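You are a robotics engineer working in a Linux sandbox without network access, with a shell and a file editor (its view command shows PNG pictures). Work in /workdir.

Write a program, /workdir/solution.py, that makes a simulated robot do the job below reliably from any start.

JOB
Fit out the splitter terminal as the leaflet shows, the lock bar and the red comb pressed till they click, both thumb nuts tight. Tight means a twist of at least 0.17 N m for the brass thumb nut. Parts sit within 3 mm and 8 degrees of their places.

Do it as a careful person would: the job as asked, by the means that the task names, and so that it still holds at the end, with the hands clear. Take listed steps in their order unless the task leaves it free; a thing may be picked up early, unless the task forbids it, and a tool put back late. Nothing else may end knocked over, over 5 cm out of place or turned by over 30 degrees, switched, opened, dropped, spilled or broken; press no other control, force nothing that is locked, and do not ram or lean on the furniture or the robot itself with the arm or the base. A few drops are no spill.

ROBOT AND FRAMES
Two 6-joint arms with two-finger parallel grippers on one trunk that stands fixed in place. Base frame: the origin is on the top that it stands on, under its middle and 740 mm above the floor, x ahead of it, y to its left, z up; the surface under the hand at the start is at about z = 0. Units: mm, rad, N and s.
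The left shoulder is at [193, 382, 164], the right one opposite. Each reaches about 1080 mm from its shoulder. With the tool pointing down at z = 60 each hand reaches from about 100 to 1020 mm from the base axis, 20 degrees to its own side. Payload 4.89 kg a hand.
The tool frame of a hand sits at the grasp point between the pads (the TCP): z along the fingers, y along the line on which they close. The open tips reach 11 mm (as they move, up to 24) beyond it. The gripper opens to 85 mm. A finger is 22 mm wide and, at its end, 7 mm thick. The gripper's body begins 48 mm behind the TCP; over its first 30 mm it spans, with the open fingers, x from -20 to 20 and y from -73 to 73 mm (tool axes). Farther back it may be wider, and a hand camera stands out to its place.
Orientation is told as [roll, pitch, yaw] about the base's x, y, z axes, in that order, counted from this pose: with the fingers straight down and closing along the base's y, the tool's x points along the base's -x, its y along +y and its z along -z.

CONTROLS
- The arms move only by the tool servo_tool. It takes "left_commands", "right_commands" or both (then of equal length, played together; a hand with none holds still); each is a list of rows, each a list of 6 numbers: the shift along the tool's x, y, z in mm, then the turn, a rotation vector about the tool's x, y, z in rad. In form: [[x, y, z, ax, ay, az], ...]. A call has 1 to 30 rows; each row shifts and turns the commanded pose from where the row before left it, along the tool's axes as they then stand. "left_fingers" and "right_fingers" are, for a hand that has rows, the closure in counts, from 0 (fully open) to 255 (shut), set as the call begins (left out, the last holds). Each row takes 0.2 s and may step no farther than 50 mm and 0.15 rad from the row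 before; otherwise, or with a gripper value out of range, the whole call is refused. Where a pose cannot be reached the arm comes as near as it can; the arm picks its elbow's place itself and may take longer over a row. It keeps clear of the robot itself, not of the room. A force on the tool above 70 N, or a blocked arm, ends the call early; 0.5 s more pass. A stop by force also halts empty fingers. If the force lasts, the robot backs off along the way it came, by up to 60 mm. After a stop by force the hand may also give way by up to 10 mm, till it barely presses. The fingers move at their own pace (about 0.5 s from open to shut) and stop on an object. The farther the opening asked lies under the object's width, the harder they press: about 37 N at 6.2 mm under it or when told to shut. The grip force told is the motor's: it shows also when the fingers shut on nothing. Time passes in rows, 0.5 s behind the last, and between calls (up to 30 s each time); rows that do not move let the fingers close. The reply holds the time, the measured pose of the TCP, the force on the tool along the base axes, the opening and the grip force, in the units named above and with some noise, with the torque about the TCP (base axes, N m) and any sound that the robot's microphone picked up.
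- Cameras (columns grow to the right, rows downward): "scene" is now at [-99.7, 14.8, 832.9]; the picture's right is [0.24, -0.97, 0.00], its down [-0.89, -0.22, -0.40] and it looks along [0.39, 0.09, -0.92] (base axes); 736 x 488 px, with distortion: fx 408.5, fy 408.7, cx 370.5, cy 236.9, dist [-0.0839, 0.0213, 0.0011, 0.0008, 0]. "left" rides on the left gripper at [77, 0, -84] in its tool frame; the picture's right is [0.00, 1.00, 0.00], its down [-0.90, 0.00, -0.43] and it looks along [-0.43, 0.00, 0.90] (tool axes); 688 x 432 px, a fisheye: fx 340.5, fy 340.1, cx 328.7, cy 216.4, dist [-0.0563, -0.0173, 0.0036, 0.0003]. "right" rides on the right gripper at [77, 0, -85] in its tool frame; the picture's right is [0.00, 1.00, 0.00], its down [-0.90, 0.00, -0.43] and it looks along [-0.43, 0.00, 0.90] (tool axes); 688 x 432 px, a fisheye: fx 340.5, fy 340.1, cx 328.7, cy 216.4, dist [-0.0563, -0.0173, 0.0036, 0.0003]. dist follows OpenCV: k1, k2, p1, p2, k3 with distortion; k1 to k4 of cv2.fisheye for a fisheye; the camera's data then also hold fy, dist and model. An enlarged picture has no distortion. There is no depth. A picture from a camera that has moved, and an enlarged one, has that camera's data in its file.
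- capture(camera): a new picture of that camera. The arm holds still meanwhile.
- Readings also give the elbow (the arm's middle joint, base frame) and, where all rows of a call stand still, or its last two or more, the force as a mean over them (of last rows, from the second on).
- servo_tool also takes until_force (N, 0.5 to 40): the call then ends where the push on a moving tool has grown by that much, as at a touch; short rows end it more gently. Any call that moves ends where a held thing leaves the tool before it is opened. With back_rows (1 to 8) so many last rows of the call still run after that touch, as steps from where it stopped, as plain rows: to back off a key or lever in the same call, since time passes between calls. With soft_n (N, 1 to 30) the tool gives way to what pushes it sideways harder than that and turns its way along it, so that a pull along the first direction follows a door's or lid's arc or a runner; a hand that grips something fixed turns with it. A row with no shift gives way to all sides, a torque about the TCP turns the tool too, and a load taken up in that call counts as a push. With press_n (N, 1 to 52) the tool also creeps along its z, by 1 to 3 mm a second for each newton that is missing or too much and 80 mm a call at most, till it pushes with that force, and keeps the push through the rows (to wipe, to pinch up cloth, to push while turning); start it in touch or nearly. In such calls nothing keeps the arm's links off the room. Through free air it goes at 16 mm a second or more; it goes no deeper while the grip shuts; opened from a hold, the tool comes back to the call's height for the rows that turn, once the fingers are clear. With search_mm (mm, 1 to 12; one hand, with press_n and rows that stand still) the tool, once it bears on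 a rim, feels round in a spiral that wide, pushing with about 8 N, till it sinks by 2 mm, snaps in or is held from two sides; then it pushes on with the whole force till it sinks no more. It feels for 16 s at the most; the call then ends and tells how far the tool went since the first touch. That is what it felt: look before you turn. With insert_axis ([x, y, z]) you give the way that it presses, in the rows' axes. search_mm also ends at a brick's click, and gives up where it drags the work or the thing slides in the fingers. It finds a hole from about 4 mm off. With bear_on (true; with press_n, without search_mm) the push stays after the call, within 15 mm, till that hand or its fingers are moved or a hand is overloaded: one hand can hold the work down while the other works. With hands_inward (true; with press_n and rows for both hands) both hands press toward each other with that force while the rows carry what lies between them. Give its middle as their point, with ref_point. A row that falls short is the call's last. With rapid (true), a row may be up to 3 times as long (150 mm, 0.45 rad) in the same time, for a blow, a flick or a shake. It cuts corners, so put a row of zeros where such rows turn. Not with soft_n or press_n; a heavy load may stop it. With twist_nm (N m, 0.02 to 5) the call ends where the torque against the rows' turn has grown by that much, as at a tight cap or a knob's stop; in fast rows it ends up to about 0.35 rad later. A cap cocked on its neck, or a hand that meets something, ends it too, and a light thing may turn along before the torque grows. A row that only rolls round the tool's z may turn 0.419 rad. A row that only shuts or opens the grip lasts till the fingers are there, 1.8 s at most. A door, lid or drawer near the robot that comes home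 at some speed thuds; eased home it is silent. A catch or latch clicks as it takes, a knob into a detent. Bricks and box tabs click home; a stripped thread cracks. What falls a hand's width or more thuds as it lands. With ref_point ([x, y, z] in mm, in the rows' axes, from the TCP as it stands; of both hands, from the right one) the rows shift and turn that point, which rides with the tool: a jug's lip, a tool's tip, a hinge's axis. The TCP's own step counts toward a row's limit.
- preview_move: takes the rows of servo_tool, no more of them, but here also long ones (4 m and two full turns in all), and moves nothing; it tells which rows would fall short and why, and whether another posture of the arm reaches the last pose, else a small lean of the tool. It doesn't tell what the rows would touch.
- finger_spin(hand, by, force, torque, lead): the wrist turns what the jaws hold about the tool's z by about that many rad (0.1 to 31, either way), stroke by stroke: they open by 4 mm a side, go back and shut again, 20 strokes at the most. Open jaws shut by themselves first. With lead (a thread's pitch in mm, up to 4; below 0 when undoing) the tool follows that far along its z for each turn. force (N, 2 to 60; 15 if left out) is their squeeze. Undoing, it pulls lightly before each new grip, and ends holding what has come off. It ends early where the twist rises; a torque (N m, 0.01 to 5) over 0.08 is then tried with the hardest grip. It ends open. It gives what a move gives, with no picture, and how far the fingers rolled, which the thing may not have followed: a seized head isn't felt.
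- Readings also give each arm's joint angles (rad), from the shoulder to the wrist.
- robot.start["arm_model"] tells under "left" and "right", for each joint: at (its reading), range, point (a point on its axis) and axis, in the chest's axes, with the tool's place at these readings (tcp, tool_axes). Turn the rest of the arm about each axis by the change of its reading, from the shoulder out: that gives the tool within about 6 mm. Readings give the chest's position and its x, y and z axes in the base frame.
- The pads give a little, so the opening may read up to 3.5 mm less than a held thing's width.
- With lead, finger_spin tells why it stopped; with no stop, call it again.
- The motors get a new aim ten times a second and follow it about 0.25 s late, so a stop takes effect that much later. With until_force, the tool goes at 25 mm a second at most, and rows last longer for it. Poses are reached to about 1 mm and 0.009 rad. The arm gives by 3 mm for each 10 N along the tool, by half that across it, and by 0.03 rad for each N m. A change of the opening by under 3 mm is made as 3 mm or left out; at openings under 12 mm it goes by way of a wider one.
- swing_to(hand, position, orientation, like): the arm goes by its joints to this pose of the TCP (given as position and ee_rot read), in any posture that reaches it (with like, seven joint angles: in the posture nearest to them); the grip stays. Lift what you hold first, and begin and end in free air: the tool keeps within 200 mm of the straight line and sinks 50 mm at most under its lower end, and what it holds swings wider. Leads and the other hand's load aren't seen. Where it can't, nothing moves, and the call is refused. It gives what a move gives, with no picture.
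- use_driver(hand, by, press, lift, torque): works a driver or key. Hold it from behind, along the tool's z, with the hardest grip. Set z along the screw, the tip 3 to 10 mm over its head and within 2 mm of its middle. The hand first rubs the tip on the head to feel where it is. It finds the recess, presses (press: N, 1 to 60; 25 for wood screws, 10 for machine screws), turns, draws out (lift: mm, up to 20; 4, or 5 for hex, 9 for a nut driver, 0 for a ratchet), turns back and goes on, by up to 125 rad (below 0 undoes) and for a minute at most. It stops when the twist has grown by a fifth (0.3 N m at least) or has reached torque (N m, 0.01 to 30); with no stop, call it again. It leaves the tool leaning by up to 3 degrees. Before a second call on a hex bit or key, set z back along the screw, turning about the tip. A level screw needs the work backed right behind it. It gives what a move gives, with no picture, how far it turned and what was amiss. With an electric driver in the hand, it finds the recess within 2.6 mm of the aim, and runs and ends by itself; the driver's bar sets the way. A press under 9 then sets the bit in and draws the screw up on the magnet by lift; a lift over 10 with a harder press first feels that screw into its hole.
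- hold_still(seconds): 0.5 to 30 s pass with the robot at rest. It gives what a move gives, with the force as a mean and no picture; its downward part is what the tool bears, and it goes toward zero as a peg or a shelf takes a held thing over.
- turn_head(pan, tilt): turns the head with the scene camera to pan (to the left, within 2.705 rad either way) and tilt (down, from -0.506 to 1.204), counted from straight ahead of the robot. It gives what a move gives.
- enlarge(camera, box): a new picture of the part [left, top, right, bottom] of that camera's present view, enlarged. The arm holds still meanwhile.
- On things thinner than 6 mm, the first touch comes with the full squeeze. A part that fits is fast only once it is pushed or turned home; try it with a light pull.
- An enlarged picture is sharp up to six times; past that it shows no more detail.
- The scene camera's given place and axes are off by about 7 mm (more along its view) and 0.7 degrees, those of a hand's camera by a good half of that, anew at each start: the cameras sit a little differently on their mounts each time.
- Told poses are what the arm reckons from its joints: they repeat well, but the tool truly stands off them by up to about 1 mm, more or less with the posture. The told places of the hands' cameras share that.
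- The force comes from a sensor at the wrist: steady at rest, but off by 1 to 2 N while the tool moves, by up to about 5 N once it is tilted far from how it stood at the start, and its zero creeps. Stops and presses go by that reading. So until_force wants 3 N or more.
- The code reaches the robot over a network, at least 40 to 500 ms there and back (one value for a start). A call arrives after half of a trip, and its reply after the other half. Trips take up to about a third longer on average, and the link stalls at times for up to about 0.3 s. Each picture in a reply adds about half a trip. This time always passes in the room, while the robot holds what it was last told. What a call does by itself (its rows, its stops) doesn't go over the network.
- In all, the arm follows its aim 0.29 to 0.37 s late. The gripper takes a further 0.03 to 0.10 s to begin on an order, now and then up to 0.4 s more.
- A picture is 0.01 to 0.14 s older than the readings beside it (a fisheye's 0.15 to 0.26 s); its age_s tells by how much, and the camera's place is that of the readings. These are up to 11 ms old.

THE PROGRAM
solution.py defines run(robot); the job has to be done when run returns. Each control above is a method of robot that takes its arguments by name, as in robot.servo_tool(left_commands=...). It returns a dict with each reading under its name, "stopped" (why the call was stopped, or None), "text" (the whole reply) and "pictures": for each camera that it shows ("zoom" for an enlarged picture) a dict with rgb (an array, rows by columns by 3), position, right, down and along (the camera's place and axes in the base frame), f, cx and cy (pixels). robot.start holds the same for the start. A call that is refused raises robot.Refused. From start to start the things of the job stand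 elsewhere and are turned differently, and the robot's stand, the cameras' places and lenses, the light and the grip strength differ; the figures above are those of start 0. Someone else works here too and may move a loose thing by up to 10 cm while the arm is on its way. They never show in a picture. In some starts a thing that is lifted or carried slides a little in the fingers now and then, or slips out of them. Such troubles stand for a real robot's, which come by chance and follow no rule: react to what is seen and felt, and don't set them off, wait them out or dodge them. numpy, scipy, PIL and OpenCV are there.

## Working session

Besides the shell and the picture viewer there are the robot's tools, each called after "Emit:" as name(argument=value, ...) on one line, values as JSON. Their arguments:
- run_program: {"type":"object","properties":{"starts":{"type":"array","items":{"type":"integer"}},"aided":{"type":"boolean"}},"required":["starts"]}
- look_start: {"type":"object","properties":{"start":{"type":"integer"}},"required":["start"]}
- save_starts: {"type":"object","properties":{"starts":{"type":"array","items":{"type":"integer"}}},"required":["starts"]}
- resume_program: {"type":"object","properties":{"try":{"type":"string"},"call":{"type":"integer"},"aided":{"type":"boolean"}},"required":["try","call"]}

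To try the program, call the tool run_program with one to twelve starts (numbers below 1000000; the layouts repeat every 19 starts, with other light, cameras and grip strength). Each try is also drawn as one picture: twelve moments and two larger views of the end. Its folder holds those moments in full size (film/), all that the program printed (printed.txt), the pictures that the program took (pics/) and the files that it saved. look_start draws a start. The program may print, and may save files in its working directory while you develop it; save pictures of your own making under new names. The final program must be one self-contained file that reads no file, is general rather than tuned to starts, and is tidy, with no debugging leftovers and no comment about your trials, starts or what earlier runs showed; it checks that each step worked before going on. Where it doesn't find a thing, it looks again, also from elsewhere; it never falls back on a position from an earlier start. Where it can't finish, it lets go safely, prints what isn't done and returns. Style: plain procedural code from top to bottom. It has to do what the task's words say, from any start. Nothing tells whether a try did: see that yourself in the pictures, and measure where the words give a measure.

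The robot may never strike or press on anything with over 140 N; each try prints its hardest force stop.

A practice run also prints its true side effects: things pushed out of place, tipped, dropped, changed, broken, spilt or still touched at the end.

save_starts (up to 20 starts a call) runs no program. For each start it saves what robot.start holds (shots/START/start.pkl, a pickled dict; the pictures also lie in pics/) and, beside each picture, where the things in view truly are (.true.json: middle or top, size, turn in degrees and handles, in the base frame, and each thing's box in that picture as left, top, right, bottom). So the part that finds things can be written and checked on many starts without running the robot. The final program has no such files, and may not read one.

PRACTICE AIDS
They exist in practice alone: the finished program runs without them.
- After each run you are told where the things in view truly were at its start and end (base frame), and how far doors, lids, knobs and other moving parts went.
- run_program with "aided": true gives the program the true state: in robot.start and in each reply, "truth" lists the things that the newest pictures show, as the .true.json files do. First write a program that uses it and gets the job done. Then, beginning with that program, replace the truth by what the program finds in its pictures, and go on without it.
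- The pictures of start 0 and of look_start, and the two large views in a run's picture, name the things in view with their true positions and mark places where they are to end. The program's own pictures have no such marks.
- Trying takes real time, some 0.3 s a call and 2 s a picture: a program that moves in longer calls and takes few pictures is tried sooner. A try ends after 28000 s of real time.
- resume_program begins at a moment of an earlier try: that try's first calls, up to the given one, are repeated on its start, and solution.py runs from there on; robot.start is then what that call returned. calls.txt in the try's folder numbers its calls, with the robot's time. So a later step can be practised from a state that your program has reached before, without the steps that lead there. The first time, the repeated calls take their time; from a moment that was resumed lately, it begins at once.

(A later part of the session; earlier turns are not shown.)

```bash
cd /workdir; cat src/d_find.py src/e0_fallen.py
```

```text
# ---------------------------------------------------------------- finding things

def top_view(view, area, z, grain):
    """The picture laid on a level plane: its points, their log colour and which of them show."""
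    x, y = np.meshgrid(np.arange(*area[:2], grain), np.arange(*area[2:], grain))
    points = np.stack([x, y, 0 * x + z], -1)
    uv = shown(view, np.eye(4), points)
    return points, np.log(sample(smoothed(view, 0.8), uv) ** 2 + 4), framed(view, uv)


def spots(paint, points, half, turns, least):
    """Places (x, y, yaw) where a rectangle of paint stands out from its surroundings, best first."""
    grain = points[0, 1, 0] - points[0, 0, 0]
    band = max(1.5 * grain, 0.3 * min(half))
    n = int((np.hypot(*half) + band) / grain) + 1
    x, y = np.mgrid[-n:n + 1, -n:n + 1][::-1] * grain
    scores = []
    for a in turns:
        out = np.maximum(np.abs(x * np.cos(a) + y * np.sin(a)) - half[0],
                         np.abs(y * np.cos(a) - x * np.sin(a)) - half[1])
        inside, around = out <= 0, (out > 0) & (out < band)
        scores.append(cv2.filter2D(paint.astype(np.float32), -1, inside / inside.sum() - around / around.sum()))
    best, turn = np.max(scores, 0), np.argmax(scores, 0)
    width = 2 * int(min(half) / grain) + 3
    peaks = np.argwhere((best >= cv2.dilate(best, np.ones((width, width)))) & (best > least))
    peaks = sorted(map(tuple, peaks), key=lambda at: -best[at])
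    return [(*points[at][:2], turns[turn[at]]) for at in peaks]


def find_housing(view):
    """The housing's pose from a picture of the whole bench, and how well it agrees."""
    points, colour, seen = top_view(view, (0, 700, -550, 550), 10, 6.0)
    blueness = colour[..., 2] - colour[..., 0]
    grey = np.clip((blueness - np.percentile(blueness[seen], 30)) / 0.2, 0, 1) * seen
    best = (None, 0)
    for x, y, yaw in spots(grey, points, (90, 140), np.radians(np.arange(-90, 90, 5)), 0.15)[:4]:
        for turn in (0, np.pi):
            T = search(HOUSING, view, [flat(x, y, 0, yaw + turn + a) @ flat(25) for a in (-0.05, 0, 0.05)], 18, 3)
            T = fit(HOUSING, view, T, (5, 5, 4, 0.005, 0.005, 0.03))
            best = max(best, (T, agreement(HOUSING, view, T)), key=lambda found: found[1])
    return best


def find_leaflet(view):
    """The middle of the foot of the leaflet that stands behind the housing, or None."""
    starts = [now.housing @ flat(165, -5, 0, yaw) @ LEAFLET_LEAN for yaw in np.radians(np.arange(-7, 7.1, 1))]
    T = fit(LEAFLET, view, search(LEAFLET, view, starts, 57.5, 2.5), (3, 3, 3, 0.01, 0.01, 0.01), (5, 4, 3))
    return T @ inv(LEAFLET_LEAN) if agreement(LEAFLET, view, T, 2) > 0.4 else None


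def paint_of(name, colour):
    """How much each point looks like that part, from its log colour counted from the bench's."""
    r, g, b = np.moveaxis(colour, -1, 0)
    blue = np.minimum((b - r - 0.25) / 0.2, (b - g - 0.1) / 0.12)
    grey, yellow = (b - r) / 0.2, (np.minimum(r, g) - b - 0.1) / 0.3
    black = np.minimum((-g - 0.3) / 0.5, np.minimum(grey + 0.7, 2.7 - grey))
    paint = {"green adapter": (g - np.maximum(r, b)) / 0.08, "blue adapter": blue, "drum": blue, "cover": blue,
             "lock bar": (r - b - 0.1) / 0.2, "comb": (r - g - 0.1) / 0.3,
             "grommet": black, "splitter": np.maximum(grey, yellow),
             "spacer": np.minimum(grey, 3.2 - grey), "thumb nut": np.maximum(yellow, np.minimum(grey, g / 0.1)),
             "cassette": np.minimum(b / 0.25, 3 - grey)}
    return np.clip(paint[name], 0, 1)


def along_bar(view, T, reach):
    """The lock bar's long edges leave its place along them open: find that by its ends."""
    return search(BAR_ENDS, view, [T @ flat(x) for x in range(-reach, reach + 1, 8)], (4, 0), 0.5)


def model_for(name, view, T):
    return KINDS[name].near if zoom(view, T) > 2.2 else KINDS[name]


def confirmed(name, view, T, within=1.2):
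    """How well the picture agrees with the part at that pose, from 0 to 1."""
    share = agreement(model_for(name, view, T), view, T, within)
    return min(share, 0.35 + agreement(BAR_ENDS, view, T, 1.3 * within)) if name == "lock bar" else share


def settle(name, view, T, radius, swing):
    """Fit a part that lies level within radius mm and swing rad of T."""
    kind = KINDS[name]
    step = 2 / kind.size[0] * kind.turns + 1e-4
    count = int(swing / step) * kind.turns
    T = search(kind, view, [T @ flat(yaw=k * step) for k in range(-count, count + 1)], radius, 1.25)
    reach = max(2.5, 1.1 * zoom(view, T))
    sigma, reaches = (2, 2, 0.2, 0.002, 0.002, step), (reach, reach, max(0.6 * reach, 2), 2)
    if name == "lock bar":
        T = along_bar(view, fit(kind, view, T, sigma, reaches), 72)
    T, model = fit(kind, view, T, sigma, reaches), model_for(name, view, T)
    return T if model is kind else fit(model, view, search(model, view, [T], (5, 1), 0.5), sigma, reaches)


def covers(name, T, points, margin):
    """Which points lie over the part's footprint, grown by the margin."""
    local, size = carry(inv(T), points)[..., :2], KINDS[name].size
    if KINDS[name].turns:
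        return (np.abs(local) < size[:2] + margin).all(-1)
    return np.linalg.norm(local, axis=-1) < size[0] + margin


def blocked(view, points):
    """Which points of the bench lie behind the robot, the housing or the furniture."""
    eye = view["eye"][:3, 3]
    rays = unit(points - eye)
    hidden = screened(view, points) | (np.abs(carry(inv(now.housing), points)[:, 1]) > 590)
    for *centre, radius in view["balls"]:
        hidden |= (rays @ (centre - eye)) > np.sqrt(max(((centre - eye) ** 2).sum() - (radius + 3) ** 2, 0))
    for into, half in now.furniture:
        hull = np.c_[np.vstack([np.eye(3), -np.eye(3)]), -np.tile(half, 2)]
        hidden |= behind(hull, carry(into, eye), carry(into, points), 0)
    return hidden


def colour_patches(name, half, points, paint):
    """Places (x, y, yaw, how far off that may be) where the part's colour shows."""
    patch = cv2.connectedComponents((paint > 0.5).astype(np.uint8))[1]
    paint = paint * ((np.bincount(patch.ravel())[patch] < 3 * np.prod(half + 5)) | (patch == 0))
    turns = np.linspace(0, np.pi, int(half[0] / 2) if KINDS[name].turns else 1, endpoint=False)
    return [(*place, 5 + min(half[0] / 4, 10)) for place in spots(paint, points, half, turns, 0.3)[:8]]


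def edge_patches(half, points, colour, seen):
    """The same for any patch of sharp edges that is large enough and belongs to nothing known."""
    edges = cv2.morphologyEx(colour, cv2.MORPH_GRADIENT, np.ones((3, 3))).max(-1) > 0.25
    edges &= cv2.erode(seen.astype(np.uint8), np.ones((5, 5))) > 0
    edges[edges] = block_gap(np.pad(points[edges], ((0, 0), (0, 1)))[:, None], now.shell + now.furniture) > 8
    for part in now.parts:
        edges &= ~covers(part.name, part.pose, points, 8)
    count, patch = cv2.connectedComponents(cv2.dilate(edges.astype(np.uint8), np.ones((3, 3))))
    places = []
    for k in range(1, count):
        (x, y), sides, angle = cv2.minAreaRect(points[patch == k][:, :2].astype(np.float32))
        if max(sides) > 1.3 * half[0] and min(sides) > 1.2 * half[1]:
            yaw = np.radians(angle + 90 * (sides[1] > sides[0]))
            places.append((x, y, yaw, np.clip(max(sides) / 2 - half[0] + 6, 10, 26)))
    return places[:14]


def doubt_of(name, T):
    """What a find there is still worth, after those that have proved false."""
    return 0.75 ** sum(ghost.name == name and apart(ghost.pose, T) < 8 for ghost in now.ghosts)


def scan(view, area, names, by_colour=True):
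    """The parts of these kinds that the picture shows within the area, as (quality, name, pose).
    Glare can take a part's colour away: without by_colour, its edges alone count."""
    view = dict(view, screens=view["screens"] + [(SHELL, now.housing)])
    points, colour, seen = top_view(view, area, 9, 2.0)
    seen[seen] = ~blocked(view, points[seen])
    if seen.sum() < 100:
        return []
    usual = np.median(colour[seen], 0)
    levels = np.clip((colour - usual) * seen[..., None] * 128 + 128.5, 0, 255).astype(np.uint8)
    bench = usual + cv2.medianBlur(levels, 91) / 128 - 1
    eye, found = view["eye"][:3, 3], []
    for name in sorted(set(names), key=lambda name: (-KINDS[name].size[0], name)):
        kind = KINDS[name]
        half = np.array({"cover": (12, 6), "drum": (18, 18)}.get(name, kind.size[:2]))
        for x, y, yaw, radius in (colour_patches(name, half, points, paint_of(name, colour - bench) * seen)
                                  if by_colour else edge_patches(half, points, colour, seen)):
            ground = sample(bench, [[((x - area[0]) / 2, (y - area[2]) / 2)]])
            x, y = eye[:2] + ((x, y) - eye[:2]) * (eye[2] - 0.8 * kind.size[2]) / (eye[2] - 9)
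            if any(quality > 0.6 and covers(*part, (x, y, 0), 5) for quality, *part in found):
                continue
            T = settle(name, view, flat(x, y, 0, yaw), radius, np.pi / 2 if half[0] < 21 else 14 / half[0])
            gap = block_gap(np.r_[T[:2, 3], 4, 0][None, None], now.shell)[0]
            if gap < 4:
                continue
            grid = np.linspace(-0.8, 0.8, 7)
            uv = shown(view, T, [[(a * half[0], b * half[1], kind.size[2]) for a in grid] for b in grid])
            likeness = paint_of(name, np.log(sample(smoothed(view, 0.8), uv) ** 2 + 4) - ground) * framed(view, uv)
            least = 0 if by_colour or kind is ADAPTER else 0.8
            quality = confirmed(name, view, T) * np.clip(likeness.mean() / 0.45, least, 1)
            found.append((quality * doubt_of(name, T) * (1 if gap > min(kind.size[1], 9) + 2 else 0.65), name, T))
    return found


# ---------------------------------------------------------------- finding a part that has fallen

COLOUR_WORTH = 0.6


def news_in(view, name):
    """The picture with what is new in it: edges, and the part's colour, where no known thing explains them."""
    view, size = dict(view, screens=view["screens"] + [(TABS, now.housing)]), view["rgb"].shape[1::-1]
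    u, v = np.meshgrid(np.arange(1.5, size[0], 4), np.arange(1.5, size[1], 4))
    rays = np.c_[(u.ravel() - view["cx"]) / view["f"], (v.ravel() - view["cy"]) / view["f"], np.ones(u.size)]
    rays = rays @ view["eye"][:3, :3].T
    ground = view["eye"][:3, 3] - rays / np.minimum(rays[:, 2:], -0.1) * (view["eye"][2, 3] - 5)
    free = ~blocked(view, ground)
    bench = free & ~blocked(dict(view, screens=[(SHELL, now.housing)]), ground)
    colour = np.log(smoothed(view, 0.8) ** 2 + 4)
    colour = colour - np.median(sample(colour, np.dstack([u, v])).reshape(-1, 3)[bench if bench.any() else free], 0)
    paint = paint_of("lock bar" if name == "thumb nut" else name, colour)
    fresh = cv2.erode(cv2.resize(free.reshape(u.shape).astype(np.uint8), size), np.ones((9, 9)), borderValue=0)
    things = [(HOUSING, now.housing)] + [(KINDS[step.name].whole, now.housing @ step.pose) for step in now.done]
    things += [(KINDS[part.name].whole, part.pose) for part in now.parts if framed(view, shown(view, part.pose, UP))]
    screens, new_paint = [thing for thing in things if thing[0] is not KINDS["cover"]], paint * fresh
    for model, T in things + [(SHELL, now.housing)]:
        others = dict(view, screens=[thing for thing in screens if thing[1] is not T])
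        for at in shown(view, T, outline(model, others, T, 1.5)[0]).round().astype(int).tolist() * (model is not SHELL):
            cv2.circle(fresh, at, 2, 0, -1)
        for solid in model.solids:
            corners = cv2.convexHull(shown(view, T, solid).clip(-5000, 5000).astype(np.int32))
            inside = cv2.fillConvexPoly(0 * fresh, corners, 1)
            if cv2.mean(paint, inside)[0] > 0.3:
                new_paint[cv2.dilate(inside, np.ones((5, 5))) > 0] = 0.3
    edges = thin_edges(view, 1.0, np.sqrt(np.abs(slopes(view, 3.0)))) * fresh
    return dict({**view, "new edges": edges}, fresh=fresh.astype(np.float32), screens=view["screens"] + screens,
                parts=things[1:], paint=cv2.GaussianBlur(cv2.dilate(new_paint, np.ones((3, 3))), (0, 0), 1.5))


def edge_dots(model, count):
    """Points spread over the model's edges, each with its piece of edge, and which show from each side."""
    a, b = model.ends[:, 0], model.ends[:, 1]
    length = np.linalg.norm(b - a, axis=1)
    along = np.r_[0, np.cumsum(length * model.sharp)]
    at = np.r_[np.interp((np.arange(count) + 0.5) / count * along[-1], along, np.arange(len(along))),
               np.flatnonzero(~model.sharp) + 0.5]
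    edge = at.astype(int)
    points = a[edge] + (at % 1)[:, None] * (b - a)[edge]
    pieces = unit(b - a)[edge] * np.where(model.sharp, along[-1] / count, length)[edge, None]
    height, turn = np.linspace(-1, 1, 600), np.arange(600) * 2.4
    sides = np.c_[np.sqrt(1 - height ** 2)[:, None] * np.c_[np.cos(turn), np.sin(turn)], height]
    shows = np.array([edges_facing(model, eye)[edge] & in_sight(model, eye, points, edge) for eye in 260 * sides])
    keep = shows.any(0)
    return SimpleNamespace(points=points[keep], pieces=pieces[keep], sides=sides.astype(np.float32),
                           shows=shows[:, keep], length=(shows @ np.linalg.norm(pieces, axis=1)).mean())


def rough_scores(dots, views, poses, blur):
    """For many poses at once: how much of the new edges and of the part's colour each explains."""
    score = 0
    for view in views:
        into = (inv(view["eye"]) @ poses).astype(np.float32)
        turn, shift = into[:, :3, :3], into[:, :3, 3]
        shows = dots.shows[(np.einsum("nij,ni->nj", turn, shift) @ dots.sides.T).argmin(1)]
        turned = (turn.reshape(-1, 3) @ v.T.astype(np.float32) for v in (dots.points, dots.pieces))
        (x, y, z), (dx, dy, dz) = (v.reshape(len(poses), 3, -1).swapaxes(0, 1) for v in turned)
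        z = z + shift[:, 2:]
        x, y = (x + shift[:, :1]) / z, (y + shift[:, 1:2]) / z
        du, dv = dx - x * dz, dy - y * dz
        size, uv = np.hypot(du, dv) + 1e-6, np.dstack([view["f"] * x + view["cx"], view["f"] * y + view["cy"]])
        field = sample(edge_field(view, blur), uv, cv2.BORDER_CONSTANT)
        match = (field[..., 0] * (dv * dv - du * du) - field[..., 1] * 2 * du * dv) * (2.5 * blur) / size ** 2
        score = score + ((np.clip(match, 0, 1) - 0.2) * size * shows).sum(1) / dots.length
        score = score + COLOUR_WORTH * sample(view["paint"], uv, cv2.BORDER_CONSTANT).mean(1)
    return score


def fine_score(kind, dots, views, T):
    """The same for one pose, with hidden edges left out; and how much of its edges and colour is confirmed."""
    gain = total = colour = 0
    for view in views:
        colour += sample(view["paint"], shown(view, T, dots.points[None]), cv2.BORDER_CONSTANT).mean()
        found = edge_matches(kind.whole, view, T, 3.5, 3)
        if found:
            length = sample(view["fresh"], found.uv[None])[0] * 3 / zoom(view, T)
            gain, total = gain + length @ (found.weight * (np.abs(found.off) < 1.4)), total + length @ found.share
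    score = (gain - 0.4 * total) / dots.length + COLOUR_WORTH * colour
    return score, gain / (total + 0.1 * dots.length), colour / len(views)


def random_poses(kind, dots, views, spot, reach, dice):
    """Poses that put a point of the part's edges where all the pictures show something new."""
    cells = carry(spot, np.mgrid[-reach:reach:2, -reach:reach:2, 2:66:2].reshape(3, -1, 32).transpose(1, 2, 0))
    busy, count = np.ones(cells.shape[:2]), 80000
    for view in views:
        density = cv2.GaussianBlur(np.abs(view["new edges"]), (0, 0), 1.5 * zoom(view, spot))
        news = np.minimum(density * zoom(view, spot), 0.25) * (0.4 + view["paint"])
        busy *= sample(news, shown(view, np.eye(4), cells), cv2.BORDER_CONSTANT) + 0.004
    anchors = cells.reshape(-1, 3)[dice.choice(busy.size, count, p=busy.ravel() / busy.sum())]
    tilts = dice.normal(0, 1, (count, 3)) * (min(0.4, 12 / kind.size[1]), min(0.4, 12 / kind.size[0]), 0)
    tilts[:count // 2, 0] = dice.uniform(-np.pi, np.pi, count // 2)
    turns = Rotation.from_euler("xyz", tilts + dice.uniform(0, 2 * np.pi, (count, 1)) * UP).as_matrix()
    if kind.size[0] < 30:
        turns[:count // 2] = Rotation.random(count // 2, dice).as_matrix()
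    poses = np.tile(np.eye(4), (count, 1, 1))
    poses[:, :3, :3] = turns
    poses[:, :3, 3] = anchors - np.einsum("nij,nj->ni", turns, dice.choice(dots.points, count))
    return poses


def jolted(kind, poses, size, dice):
    """The poses, each shifted and turned about the part's middle by about that many mm."""
    half = kind.size * (1, 1, 0.5)
    jolt = dice.normal(0, size, (len(poses), 6)) * (dice.random((len(poses), 6)) < 0.5)
    steps = np.tile(np.eye(4), (len(poses), 1, 1))
    steps[:, :3, :3] = Rotation.from_rotvec(jolt[:, 3:] / np.sqrt(half @ half - half ** 2) * 1.5).as_matrix()
    steps[:, :3, 3] = jolt[:, :3] * (max(1, half[0] / 25), 1, 1) + half[2] * (UP - steps[:, :3, 2])
    return poses @ steps


def best_of_each_tilt(poses, score, count):
    """Indices of the best poses among the upright ones, the leaning, the lying, and so on."""
    order = np.argsort(-score)
    band = np.round(np.arccos(np.clip(poses[order, 2, 2], -1, 1)) / (np.pi / 6))
    return [order[band == k][:count] for k in range(7)]


def likely_poses(kind, dots, views, spot, reach):
    """Random poses, improved step by step on ever sharper pictures. Returns the best of them."""
    dice, corners = np.random.default_rng(reach), np.c_[slab(*kind.size[:2] * 0.7, 0, kind.size[2]), np.ones(8)]

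    def scores(poses, blur):
        sunk = np.minimum(poses[:, 2] @ corners.T + 2, 0).min(1)
        return 0.1 * sunk + np.concatenate([rough_scores(dots, views, some, round(blur * zoom(views[0], spot), 1))
                                            for some in np.array_split(poses, len(poses) // 1500 + 1)])

    poses = random_poses(kind, dots, views, spot, reach, dice)
    for size, count, rounds in ((2.5, 800, 15), (1.6, 400, 40), (1.0, 200, 80), (0.6, 80, 100)):
        score = scores(poses, size)
        best = np.concatenate(best_of_each_tilt(poses, score, count))
        poses, score = poses[best], score[best]
        for _ in range(rounds):
            tried = jolted(kind, poses, size, dice)
            gained = scores(tried, size)
            poses[gained > score], score = tried[gained > score], np.maximum(score, gained)
    return poses[np.concatenate(best_of_each_tilt(poses, score, 1))]


def find_fallen(name, views, spot):
    """How well the pictures show the part in any position near the spot, and its pose."""
    kind, found = KINDS[name], []
    views, dots, foot = [news_in(view, name) for view in views], edge_dots(kind.whole, 110), flat(z=-kind.size[2] / 2)
    taken = [b for model, T in views[0]["parts"] for b in blocks_of(model.solids, T)]
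    for reach in (130, int(kind.size[0]) + 8):
        for start, flip in itertools.product(likely_poses(kind, dots, views, spot, reach), (0, np.pi)):
            T = start @ inv(foot) @ pose(turn=(flip, 0, 0))
            x = adjust(kind.whole, views, lambda v, x: inv(v["eye"]) @ T @ twist(x) @ foot,
                       (2, 2, 2, 0.1, 0.1, 0.1), (4, 3, 2.5), 4)
            T = T @ twist(x) @ foot
            score, quality, colour = fine_score(kind, dots, views, T)
            core = np.r_[(T @ inv(foot))[:3, 3], min(kind.size * (1, 1, 0.5))]
            possible = block_gap(core[None, None], taken)[0] > -3
            doubt = doubt_of(name, T) * possible * (colour > 0.2 or kind is not ADAPTER)
            found.append((doubt * (score + 0.02 * T[2, 2]), doubt * min(quality, 0.75 * score), T))
        _, quality, best = max(found, key=lambda f: f[0])
        spot = flattened(best @ inv(foot))
    if not kind.turns:
        best = best @ flat(yaw=np.arctan2(best[2, 1], best[2, 0]))      # its y axis level
    return quality, best
```

```bash
cd /workdir; cat src/e_arm.py src/f_look.py
```

```text
# ---------------------------------------------------------------- the arms and the room they need

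def tip_depth(width):
    """How far the finger tips reach beyond the TCP at this opening."""
    return np.sqrt(57.1 ** 2 - (width / 2 - 4.9) ** 2) - 32


def links(hand, tcp, axis):
    """The arm's joints, elbow up, for rows of TCP positions and tool axes."""
    side = SIDES[hand]
    shoulder = np.array([60.0, 420 * side, 164]) + 0 * tcp
    wrist = tcp - 242 * axis
    x, y, _ = (wrist - shoulder).T
    heading = np.arctan2(y, x) + side * np.arcsin(134 / np.maximum(np.hypot(x, y), 134))
    ahead = np.stack([np.cos(heading), np.sin(heading), 0 * x], 1)
    inward = side * np.cross(ahead, UP)
    across = side * np.cross(axis, inward)
    fifth = unit(across)
    span = wrist + 100 * fifth - shoulder
    u, v = (span * ahead).sum(1), span[:, 2]
    bend = np.arccos(np.clip((u * u + v * v - 425 ** 2 - 392.2 ** 2) / (2 * 425 * 392.2), -1, 1))
    lift = np.arctan2(u, v) - np.arctan2(392.2 * np.sin(bend), 425 + 392.2 * np.cos(bend))
    elbow = shoulder + 425 * (np.sin(lift)[:, None] * ahead + np.cos(lift)[:, None] * UP)
    free = ((np.hypot(x, y) > 165) & (np.abs(heading) < 2.5) & (bend > 0.3) & (bend < 2.745)
            & (lift > -1.3) & (np.linalg.norm(across, axis=1) > 0.5))
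    return SimpleNamespace(shoulder=shoulder, elbow=elbow, wrist=wrist, fifth=fifth, inward=inward, free=free)


def stance_of(hand, poses):
    """Tool poses as rows of position, lean (two numbers) and the last joint's angle."""
    x, axis, tcp = poses[:, :3, 0], poses[:, :3, 2], poses[:, :3, 3]
    fifth = links(hand, tcp, axis).fifth
    spin = np.arctan2((np.cross(fifth, x) * axis).sum(1), (fifth * x).sum(1))
    return np.c_[tcp, -axis[:, :2], spin]


def poses_of(hand, stances):
    tcp, lean, spin = stances[:, :3], stances[:, 3:5], stances[:, 5:]
    axis = -np.c_[lean, np.sqrt(1 - (lean ** 2).sum(1))]
    fifth = links(hand, tcp, axis).fifth
    x = np.cos(spin) * fifth + np.sin(spin) * np.cross(axis, fifth)
    poses = np.tile(np.eye(4), (len(tcp), 1, 1))
    poses[:, :3] = np.stack([x, np.cross(axis, x), axis, tcp], 2)
    return poses


def hand_balls(width):
    """Balls (x, y, z, radius) that fill the gripper and its camera, in the tool frame."""
    tip, y = tip_depth(width), width / 2
    finger = [(x, y + 3.5, tip - 3.5, 3.5) for x in (-8, -2.7, 2.7, 8)]
    finger += [(x, y + 6.7, tip - z, 6.7) for x in (-5, 5) for z in (12, 22, 33)]
    finger += [(0, y + 14, tip - 55, 20), (0, 40 + width / 7, width / 3 - 73, 22), (0, 46, -85, 24)]
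    body = [(0, 0, -80, 38), (0, 0, -110, 42), (0, 0, -145, 42), (-40, 0, -88, 19), (-40, 0, -115, 19),
            (55, 0, -112, 20), (81, -10, -99, 25), (81, 10, -99, 25)]
    return np.vstack([finger, np.array(finger) * (1, -1, 1, 1), body])


def arm_balls(hand, poses, carried):
    """Balls that fill the arm, as its root, its middle and its end with what that carries."""
    axis, tcp = poses[:, :3, 2], poses[:, :3, 3]
    a = links(hand, tcp, axis)
    side, first = a.inward, a.wrist + 100 * a.fifth
    root = [(a.shoulder - 120 * UP, 72), (a.shoulder - 60 * UP, 62), (a.shoulder + 10 * UP, 62)]
    root += [(a.shoulder + d * side, 62) for d in (60, 110, 160)]
    root += [(a.shoulder + 138 * side + t * (a.elbow - a.shoulder), 55) for t in np.linspace(0.12, 0.88, 7)]
    middle = [(a.elbow + d * side, 60) for d in (160, 80, 7)]
    middle += [(a.elbow + 7 * side + t * (first - 134 * side - a.elbow), 44) for t in np.linspace(0.12, 1, 8)]
    middle += [(first - d * side, 43) for d in (145, 60, 0)]
    end = [(a.wrist + 50 * a.fifth, 42), (a.wrist - 15 * axis, 44), (a.wrist + 45 * axis, 42)]
    end += [(poses[:, :3, :3] @ ball[:3] + tcp, ball[3]) for ball in carried]
    return [np.stack([np.c_[p, np.full(len(p), r)] for p, r in group], 1) for group in (root, middle, end)], a.free


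def mast_balls():
    c, s = np.cos(now.pan), np.sin(now.pan)
    balls = [(0, 0, 10, 56), (0, 0, 55, 42)] + [(d * c, d * s, 92, 26) for d in (-25, 0, 27, 54)]
    balls += [(-100 * t * c, -100 * t * s, 100 + 730 * t, 28 + 50 * t) for t in np.linspace(0.04, 1, 18)]
    return np.array([balls])


def ball_gap(A, B):
    between = np.linalg.norm(A[:, :, None, :3] - B[:, None, :, :3], axis=-1)
    return (between - A[:, :, None, 3] - B[:, None, :, 3]).min((1, 2))


def room_left(hand, poses, carried, beside=None):
    """For each tool pose, the millimetres to spare toward the robot itself and the furniture."""
    poses = np.reshape(poses, (-1, 4, 4))
    (root, middle, end), free = arm_balls(hand, poses, carried)
    there = tool(other(hand)) if beside is None else beside
    partner = np.hstack(arm_balls(other(hand), there[None], hand_balls(85))[0])
    moving = np.hstack([root[:, 3:], middle, end])
    spare = np.min([ball_gap(end, root) - 27 + now.slack, ball_gap(moving, partner) - 27 + now.slack,
                    ball_gap(moving, mast_balls()) - 4, block_gap(moving, now.furniture) - 6,
                    block_gap(np.hstack([middle, end[:, :3]]), now.low_ground)], 0)
    return np.where(free & (np.abs(stance_of(hand, poses)[:, 5]) < 2.97), spare, -99)


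# ---------------------------------------------------------------- moving

STILL = [[0] * 6]


def call(control, **arguments):
    now.reply = {**now.reply, "heard": "", **getattr(now.robot, control)(**arguments)}
    now.heard |= "snap" in str(now.reply["heard"]) or "click" in str(now.reply["heard"])
    return now.reply


def rows_through(poses):
    return [six_of(inv(A) @ B).tolist() for A, B in zip(poses, poses[1:])]


def servo(hand, rows, width=None, **options):
    """Play rows; width (mm) is the opening to ask for. Returns why the robot stopped, or None."""
    if width is not None:
        options[hand + "_fingers"] = int(np.clip(round((85.2 - width) * 3), 0, 255))
    for first in range(0, len(rows), 30):
        if call("servo_tool", **{hand + "_commands": rows[first:first + 30]}, **options)["stopped"]:
            break
    return now.reply["stopped"]


def on_grid(hand, goal, pivot=(0, 0, 0)):
    """The arm moves in whole millimetres and half degrees: the nearest such pose, for the pivot point."""
    here, notch = tool(hand), np.radians(0.5)
    turn = Rotation.from_matrix(goal[:3, :3] @ here[:3, :3].T).as_rotvec()
    T = pose(turn=np.round(turn / notch) * notch) @ here
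    T[:3, 3] += carry(goal, pivot) - carry(T, pivot)
    T[:3, 3] = here[:3, 3] + np.round(T[:3, 3] - here[:3, 3])
    return T


def straight(hand, goal, step=25, pause=0, **options):
    """Go straight to the goal in rows of at most step mm, then stand still for pause rows."""
    start = tool(hand)
    way = six_of(inv(start) @ goal)
    n = int(max(np.linalg.norm(way[:3]) / step, np.linalg.norm(way[3:]) / 0.12)) + 1
    rows = rows_through([start @ twist(way * k / n) for k in range(n + 1)])
    return servo(hand, rows + STILL * pause, **options)


def path_through(hand, stances):
    """Tool poses along a chain of stances, near enough to each other to be the ends of rows."""
    path = [stances[:1]]
    for a, b in zip(stances, stances[1:]):
        poses = poses_of(hand, np.linspace(a, b, 25))
        steps = np.array([six_of(inv(A) @ B) for A, B in zip(poses, poses[1:])])
        size = np.maximum(np.linalg.norm(steps[:, :3], axis=1) / 40, np.linalg.norm(steps[:, 3:], axis=1) / 0.125)
        gone = np.r_[0, np.cumsum(size + 1e-6)]
        share = np.interp(np.linspace(0, gone[-1], int(gone[-1]) + 2)[1:], gone, np.linspace(0, 1, 25))
        path.append(a + share[:, None] * (b - a))
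    return poses_of(hand, np.vstack(path))


def route(hand, goal, carried, beside=None):
    """Free poses from where the hand is to the goal, above all that lies on the bench, or None."""
    def spare(poses):
        low = block_gap(arm_balls(hand, poses, carried)[0][2], now.low_ground)
        return np.minimum(room_left(hand, poses, carried, beside), low)

    ends = np.array([tool(hand), goal])
    first, last = stance_of(hand, ends)
    least = min(0, spare(ends).min()) - 1
    dice = np.random.default_rng(0)
    for attempt in range(250):
        shares = [(), (0.5,), (0, 1), (0.3, 0.7)][attempt and attempt % 3 + 1]
        vias = np.array([first + share * (last - first) for share in shares]).reshape(-1, 6)
        size = min(25 + 3 * attempt, 180)
        vias[:, :3] += dice.normal((0, 0, 0.6), 0.5, (len(vias), 3)) * size
        vias[:, 3:] *= dice.uniform(0.3, 1.1, (len(vias), 3)) ** (attempt > 10)
        stances = np.vstack([first, vias, last])
        if spare(poses_of(hand, stances)).min() > least:
            path = path_through(hand, stances)
            if spare(path).min() > least:
                return path
    return None


def part_balls(name):
    """Balls that fill the lowest and the highest layer of a part."""
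    x, y, z = KINDS[name].size - 4
    along, across = np.linspace(-x, x, int(x / 7) + 2), np.linspace(-y, y, int(y / 10) + 2)
    return np.array(list(itertools.product(along, across, (4, z), [4])))


def carried_by(hand, width=None):
    """Balls that fill the hand, at its present opening or the one asked for, and its load."""
    balls = hand_balls(opening(hand) if width is None else width)
    if now.held and now.held.hand == hand:
        load = part_balls(now.held.name)
        balls = np.vstack([balls, np.c_[carry(now.held.pose, load[:, :3]), load[:, 3]]])
    return balls


def travel(hand, goal, width=None):
    """Go to the goal by a free way. Returns whether the hand got there."""
    for _ in range(3):
        path = route(hand, goal, carried_by(hand, width))
        if path is None or servo(hand, rows_through(path), width):
            return False
        miss = six_of(inv(goal) @ tool(hand))
        if np.linalg.norm(miss[:3]) < 8 and np.linalg.norm(miss[3:]) < 0.04:
            return True
    return False


def rest_pose(hand):
    """High up, with the shoulder turned away from the work."""
    return flat(190, 170 * SIDES[hand], 620, -0.8 * SIDES[hand]) @ DOWN


def rest(hand):
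    return np.linalg.norm(tool(hand)[:3, 3] - rest_pose(hand)[:3, 3]) < 15 or travel(hand, rest_pose(hand))


def turn_head(pan):
    """Turn the head, once both arms are out of its way. Returns whether it stands so."""
    if pan != now.pan and rest("left") and rest("right"):
        call("turn_head", pan=pan, tilt=1.2)
        now.pan = pan
    return pan == now.pan


# ---------------------------------------------------------------- looking

def finger_screen(width):
    tip, y = tip_depth(width), width / 2
    return shape(both([
        box(-12, 12, y + 2, y + 8.5, tip - 40, tip + 1),
        rect(-13, 13, y + 3, y + 15, tip - 5) + rect(-20, 20, y + 1, y + 34, tip - 50) + rect(-20, 20, 0, 73, -70),
        box(-38, 21, 0, 40, -80, -48)]))


def snap(camera, place=None, corners=None):
    """A new picture: the whole one, or enlarged to the corners (points in the frame of place)."""
    if place is None:
        view = now.wide[camera] = as_view(call("capture", camera=camera)["pictures"][camera], camera)
    else:
        wide = as_view(now.wide[camera], camera)
        uv = shown(wide, place, corners)
        size = np.array(wide["rgb"].shape[1::-1])
        low = np.clip(uv.min(0), 0, size - 40)
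        high = np.clip(uv.max(0), low + 40, size)
        reply = call("enlarge", camera=camera, box=[int(v) for v in (*low, *high)])
        view = as_view(reply["pictures"]["zoom"], camera)
    view["balls"] = np.vstack([mast_balls()[0, :12]] + [
        np.hstack(arm_balls(hand, tool(hand)[None], hand_balls(opening(hand)))[0][:1 if hand == camera else 3])[0]
        for hand in SIDES])
    if camera in SIDES:
        view["screens"] = [(finger_screen(opening(camera)), tool(camera))]
    return view


def set_furniture(leaflet=None):
    """What the arms keep away from. The bench's fixtures stand at fixed places round the housing."""
    H = now.housing
    now.furniture = [block(H, 400, 1200, -900, 900, 0, 320),        # the bench opposite
                     block(H, -500, 400, 636, 1200, 0, 280),        # the neighbour's bench
                     block(H, -15, 1200, -1400, -695, -50, 830),    # the reel rack
                     block(H, 250, 345, 433, 528, 0, 84),           # the roll of labels
                     block(H @ flat(246, -365, 0, -0.085), 0, 113, -165, 0, 0, 97)]     # the box of connectors
    if leaflet is None:
        now.furniture.append(block(H @ flat(125) @ LEAFLET_LEAN, 0, 315, -280, 280, -120, 0))
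    else:
        now.furniture += [block(leaflet @ LEAFLET_LEAN, 0, 315, -211, 211, -10, 0),
                          block(leaflet, 5, 195, -211, 211, 0, 8),                      # its foot
                          block(leaflet @ LEAFLET_LEAN, 0, 315, -130, 130, -160, 0)]    # its prop
    now.shell = [block(H, -115, 65, -139.5, 139.5, 0, 11), block(H, -112, 71, -58, 58, 0, 31),
                 block(H, -112, 65, -139.5, 139.5, 0, 31), block(H, -28, 28, -70, 70, 0, 55),
                 block(H, 24, 50, -163, 163, 0, 9), block(H, -86, -60, -163, 163, 0, 9)]
    now.low_ground = [block(H, -900, 900, -900, 900, -50, 26), block(H, -118, 68, -142, 142, 0, 37),
                      block(H, -8, 8, -66, 66, 0, 58)]


def sight_housing(view, reach):
    """The housing as this picture has it, looked for within reach mm of where it is thought to be."""
    toward = unit(view["eye"][:3, 3] - now.housing[:3, 3])
    T = search(HOUSING, view, [pose(d * toward) @ now.housing for d in range(-18, 19, 6)], reach, 3)
    T = search(HOUSING, view, [pose(d * toward) @ T @ flat(yaw=a) for d in (-3, 0, 3) for a in (-0.02, 0, 0.02)], 3, 1)
    T = fit(HOUSING, view, T, (6, 6, 8, 0.015, 0.015, 0.02), (10, 7, 7, 5, 3.5, 2.5, 2))
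    return T if agreement(HOUSING, view, T) > 0.5 else None


def calibrate(hand):
    """Find how the hand's camera sits on its mount, from the housing seen from several sides."""
    sights = []
    for yaw, pitch in ((-0.9, 0), (0, 0.35), (0.9, 0), (0, -0.05), (-0.5, 0.2), (0.5, 0.2)):
        goal = now.housing @ flat(-30, 0, 0, yaw - 0.5 * SIDES[hand]) @ pose((0, 0, 150), (0, pitch, 0)) @ DOWN
        if len(sights) < 4 and room_left(hand, goal, hand_balls(85))[0] > 0 and travel(hand, goal, 85):
            straight(hand, goal, pause=2)
            view = snap(hand, now.housing, box(-115, 65, -140, 140, 0, 30))
            seen = sight_housing(view, 36)
            if seen is not None:
                sights.append((view["told"], inv(view["eye"]) @ seen))
    if len(sights) < 3:
        return False

    def misfit(x):
        H = now.housing @ twist(x[6:])
        errors = [six_of(inv(H) @ told @ twist(x[:6]) @ seen) / np.repeat((0.3, 0.002), 3) for told, seen in sights]
        return np.r_[np.ravel(errors), x[:6] / (5, 5, 8, 0.01, 0.01, 0.01), six_of(H)[2:5] / (0.4, 0.001, 0.001)]

    solved = least_squares(misfit, np.zeros(12), x_scale=np.tile(np.repeat((1, 0.003), 3), 2), loss="soft_l1")
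    now.mount[hand] = twist(solved.x[:6])
    now.housing = now.housing @ twist(solved.x[6:])
    log("calibrated", hand, len(sights), solved.x[:6] * np.repeat((1, 1000), 3), six_of(now.housing) * np.repeat((1, 1000), 3), np.abs(solved.fun).max())  # DEV
    return True


def calibrate_head():
    """Find how the scene camera sits on its mount, from the housing; then find the leaflet with it."""
    snap("scene")
    view = snap("scene", now.housing, box(-120, 260, -290, 290, 0, 30))
    seen = sight_housing(view, 30)
    if seen is not None:
        now.mount["scene"] = inv(view["told"]) @ now.housing @ inv(seen) @ view["eye"]
        set_furniture(find_leaflet(dict(view, eye=view["told"] @ now.mount["scene"])))
    return seen is not None


def set_up():
    """Find the housing, if need be from elsewhere, and calibrate the cameras. Returns whether that worked."""
    for hand in SIDES:
        straight(hand, raised(tool(hand), 370 - tool(hand)[2, 3]), 40)
    for pan in (None, 0, 0.3, -0.3):
        view = snap("scene") if pan is not None and turn_head(pan) else now.wide["scene"]
        now.housing, quality = find_housing(view)
        log("housing", quality)  # DEV
        if quality > 0.35:
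            set_furniture()
            if all(rest(other(hand)) and calibrate(hand) for hand in SIDES) and turn_head(0) and calibrate_head():
                return True
    return False


def wanted():
    return [step.name for step in now.todo]


def note_parts(found, least):
    """Bring the list of loose parts up to date with what was found. Returns the parts seen."""
    seen = []
    for quality, name, T in sorted(found, key=lambda part: -part[0] - KINDS[part[1]].size[0] / 500):
        taken = any(covers(p.name, p.pose, T[:3, 3], 8) or covers(name, T, p.pose[:3, 3], 8) for p in seen)
        if quality < 0.28 or taken:
            continue
        known = [p for p in now.parts if p.name == name and covers(name, p.pose, T[:3, 3], 2)]
        if known:
            known[0].pose, known[0].quality = flattened(T), quality
            seen.append(known[0])
        elif quality > least and sum(p.name == name for p in seen) < wanted().count(name):
            seen.append(SimpleNamespace(name=name, pose=flattened(T), quality=quality))
            now.parts.append(seen[-1])
    return seen


def area_round(T, dx, dy):
    return T[0, 3] - dx, T[0, 3] + dx, T[1, 3] - dy, T[1, 3] + dy


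def missing():
    """The kinds of which fewer parts are known than are still wanted."""
    return {name for name in wanted() if sum(p.name == name for p in now.parts) < wanted().count(name)}


def survey():
    """List the loose parts from enlarged pictures of the whole bench, with both arms out of the way."""
    for hand in SIDES:
        rest(hand)
    turn_head(0)
    centres = [now.housing @ flat(x, y) for x in (-170, 160) for y in (-340, 0, 340)]
    tiles = [(snap("scene", centre, slab(190, 250, 0, 20)), area_round(centre, 200, 260)) for centre in centres]
    now.parts = []
    found = [part for view, area in tiles for part in scan(view, area, wanted())]
    note_parts(found, 0.45)
    if missing():
        log("by edges", missing())  # DEV
        note_parts(found + [part for view, area in tiles for part in scan(view, area, missing(), False)], 0.38)
    for k, (view, area) in enumerate(tiles):  # DEV
        keep(view, "d%03d_tile%d" % (DBG.calls, k))  # DEV


def pictures_of(spot, count, radius=115):
    """Pictures of a spot of the bench, taken by one hand from sides as far apart as there is room for."""
    goals = np.array([spot @ flat(yaw=k * np.pi / 6) @ pose(turn=(0, pitch, 0)) @ flat(25, 0, 180) @ DOWN
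                      for pitch in (-0.25, 0.15, 0.55) for k in range(12)])
    rooms = {hand: room_left(hand, goals, hand_balls(85), rest_pose(other(hand))) for hand in SIDES}
    hand = max(SIDES, key=lambda hand: (rooms[hand] > 0).sum() + SIDES[hand] * spot[1, 3] / 100)
    eyes, views = (goals @ now.on_tool[hand])[:, :3, 3], []
    worth, apartness = np.minimum(rooms[hand], 20) + 50 * (goals[:, 2, 2] < -0.95), np.full(len(goals), 150.0)
    untried = rooms[hand] > 0
    while len(views) < count and untried.any() and rest(other(hand)):
        k = np.where(untried, worth + apartness, -99).argmax()
        untried[k] = False
        if travel(hand, goals[k], 85):
            servo(hand, STILL * 2)
            views.append(snap(hand, spot, rod(0, 0, radius, 0, 30)))
            apartness = np.minimum(apartness, np.linalg.norm(eyes - eyes[k], axis=1))
            untried &= apartness > 50
    return views


def last_seen(name):
    return now.last_seen.get(name, flat(60))


def turned_over(name, T):
    return T @ pose((0, 0, KINDS[name].size[2]), (np.pi, 0, 0))


def look_round(name, spot):
    """Look for a part near the spot, however it may lie, and list it as the one to take next.
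    Returns whether it was found."""
    for _ in range(2):
        views = pictures_of(spot, 3)
        if len(views) < 2:
            return False
        found = scan(views[0], area_round(spot, 140, 140), wanted())
        note_parts(found, 1)
        note_parts([part for part in found if part[1] != name], 0.75)
        quality, T = find_fallen(name, views, spot)
        log("fallen", name, len(views), quality, (inv(now.housing) @ T)[:3, 3], "tilt", np.arccos(np.clip(T[2, 2], -1, 1)), "off", apart(T, spot))  # DEV
        for k, view in enumerate(views):  # DEV
            show("fallen%d" % k, view, [(KINDS[name].whole, T)])  # DEV
        if quality < (0.45 if KINDS[name].size[0] < 25 else 0.37):
            return False
        if apart(T, spot) < 60:
            break
        spot = flat(*T[:2, 3])
    if name == "lock bar" and T[:3, 2] @ last_seen(name)[:3, 2] < 0:        # its top and underside look alike
        T = turned_over(name, T)
    now.fallen = SimpleNamespace(name=name, pose=flattened(T) if lies_flat(T) else T, quality=quality)
    now.parts = [p for p in now.parts if p.name != name or apart(p.pose, T) > 12] + [now.fallen]
    return True


def search_spots():
    """Spots from which all of the bench can be seen. None stands for a survey of the whole, and comes first."""
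    return [None] + [now.housing @ flat(x, y) for x in range(-390, 300, 135) for y in range(-480, 481, 160)]


def locate(name):
    """The parts of that kind to choose from. A lost one is looked for where it may have got to, and if none
    is known, over the whole bench."""
    def known():
        return [now.fallen] if now.fallen else [p for p in now.parts if p.name == name]

    while now.leads and not now.fallen:
        if not look_round(name, now.leads[-1]):
            now.leads.pop()
    now.unsearched.sort(key=lambda T: -1 if T is None else apart(T, last_seen(name)))
    while now.unsearched and not known():
        spot = now.unsearched.pop(0)
        if spot is None:
            survey()
        else:
            look_round(name, spot)
    return known()
```

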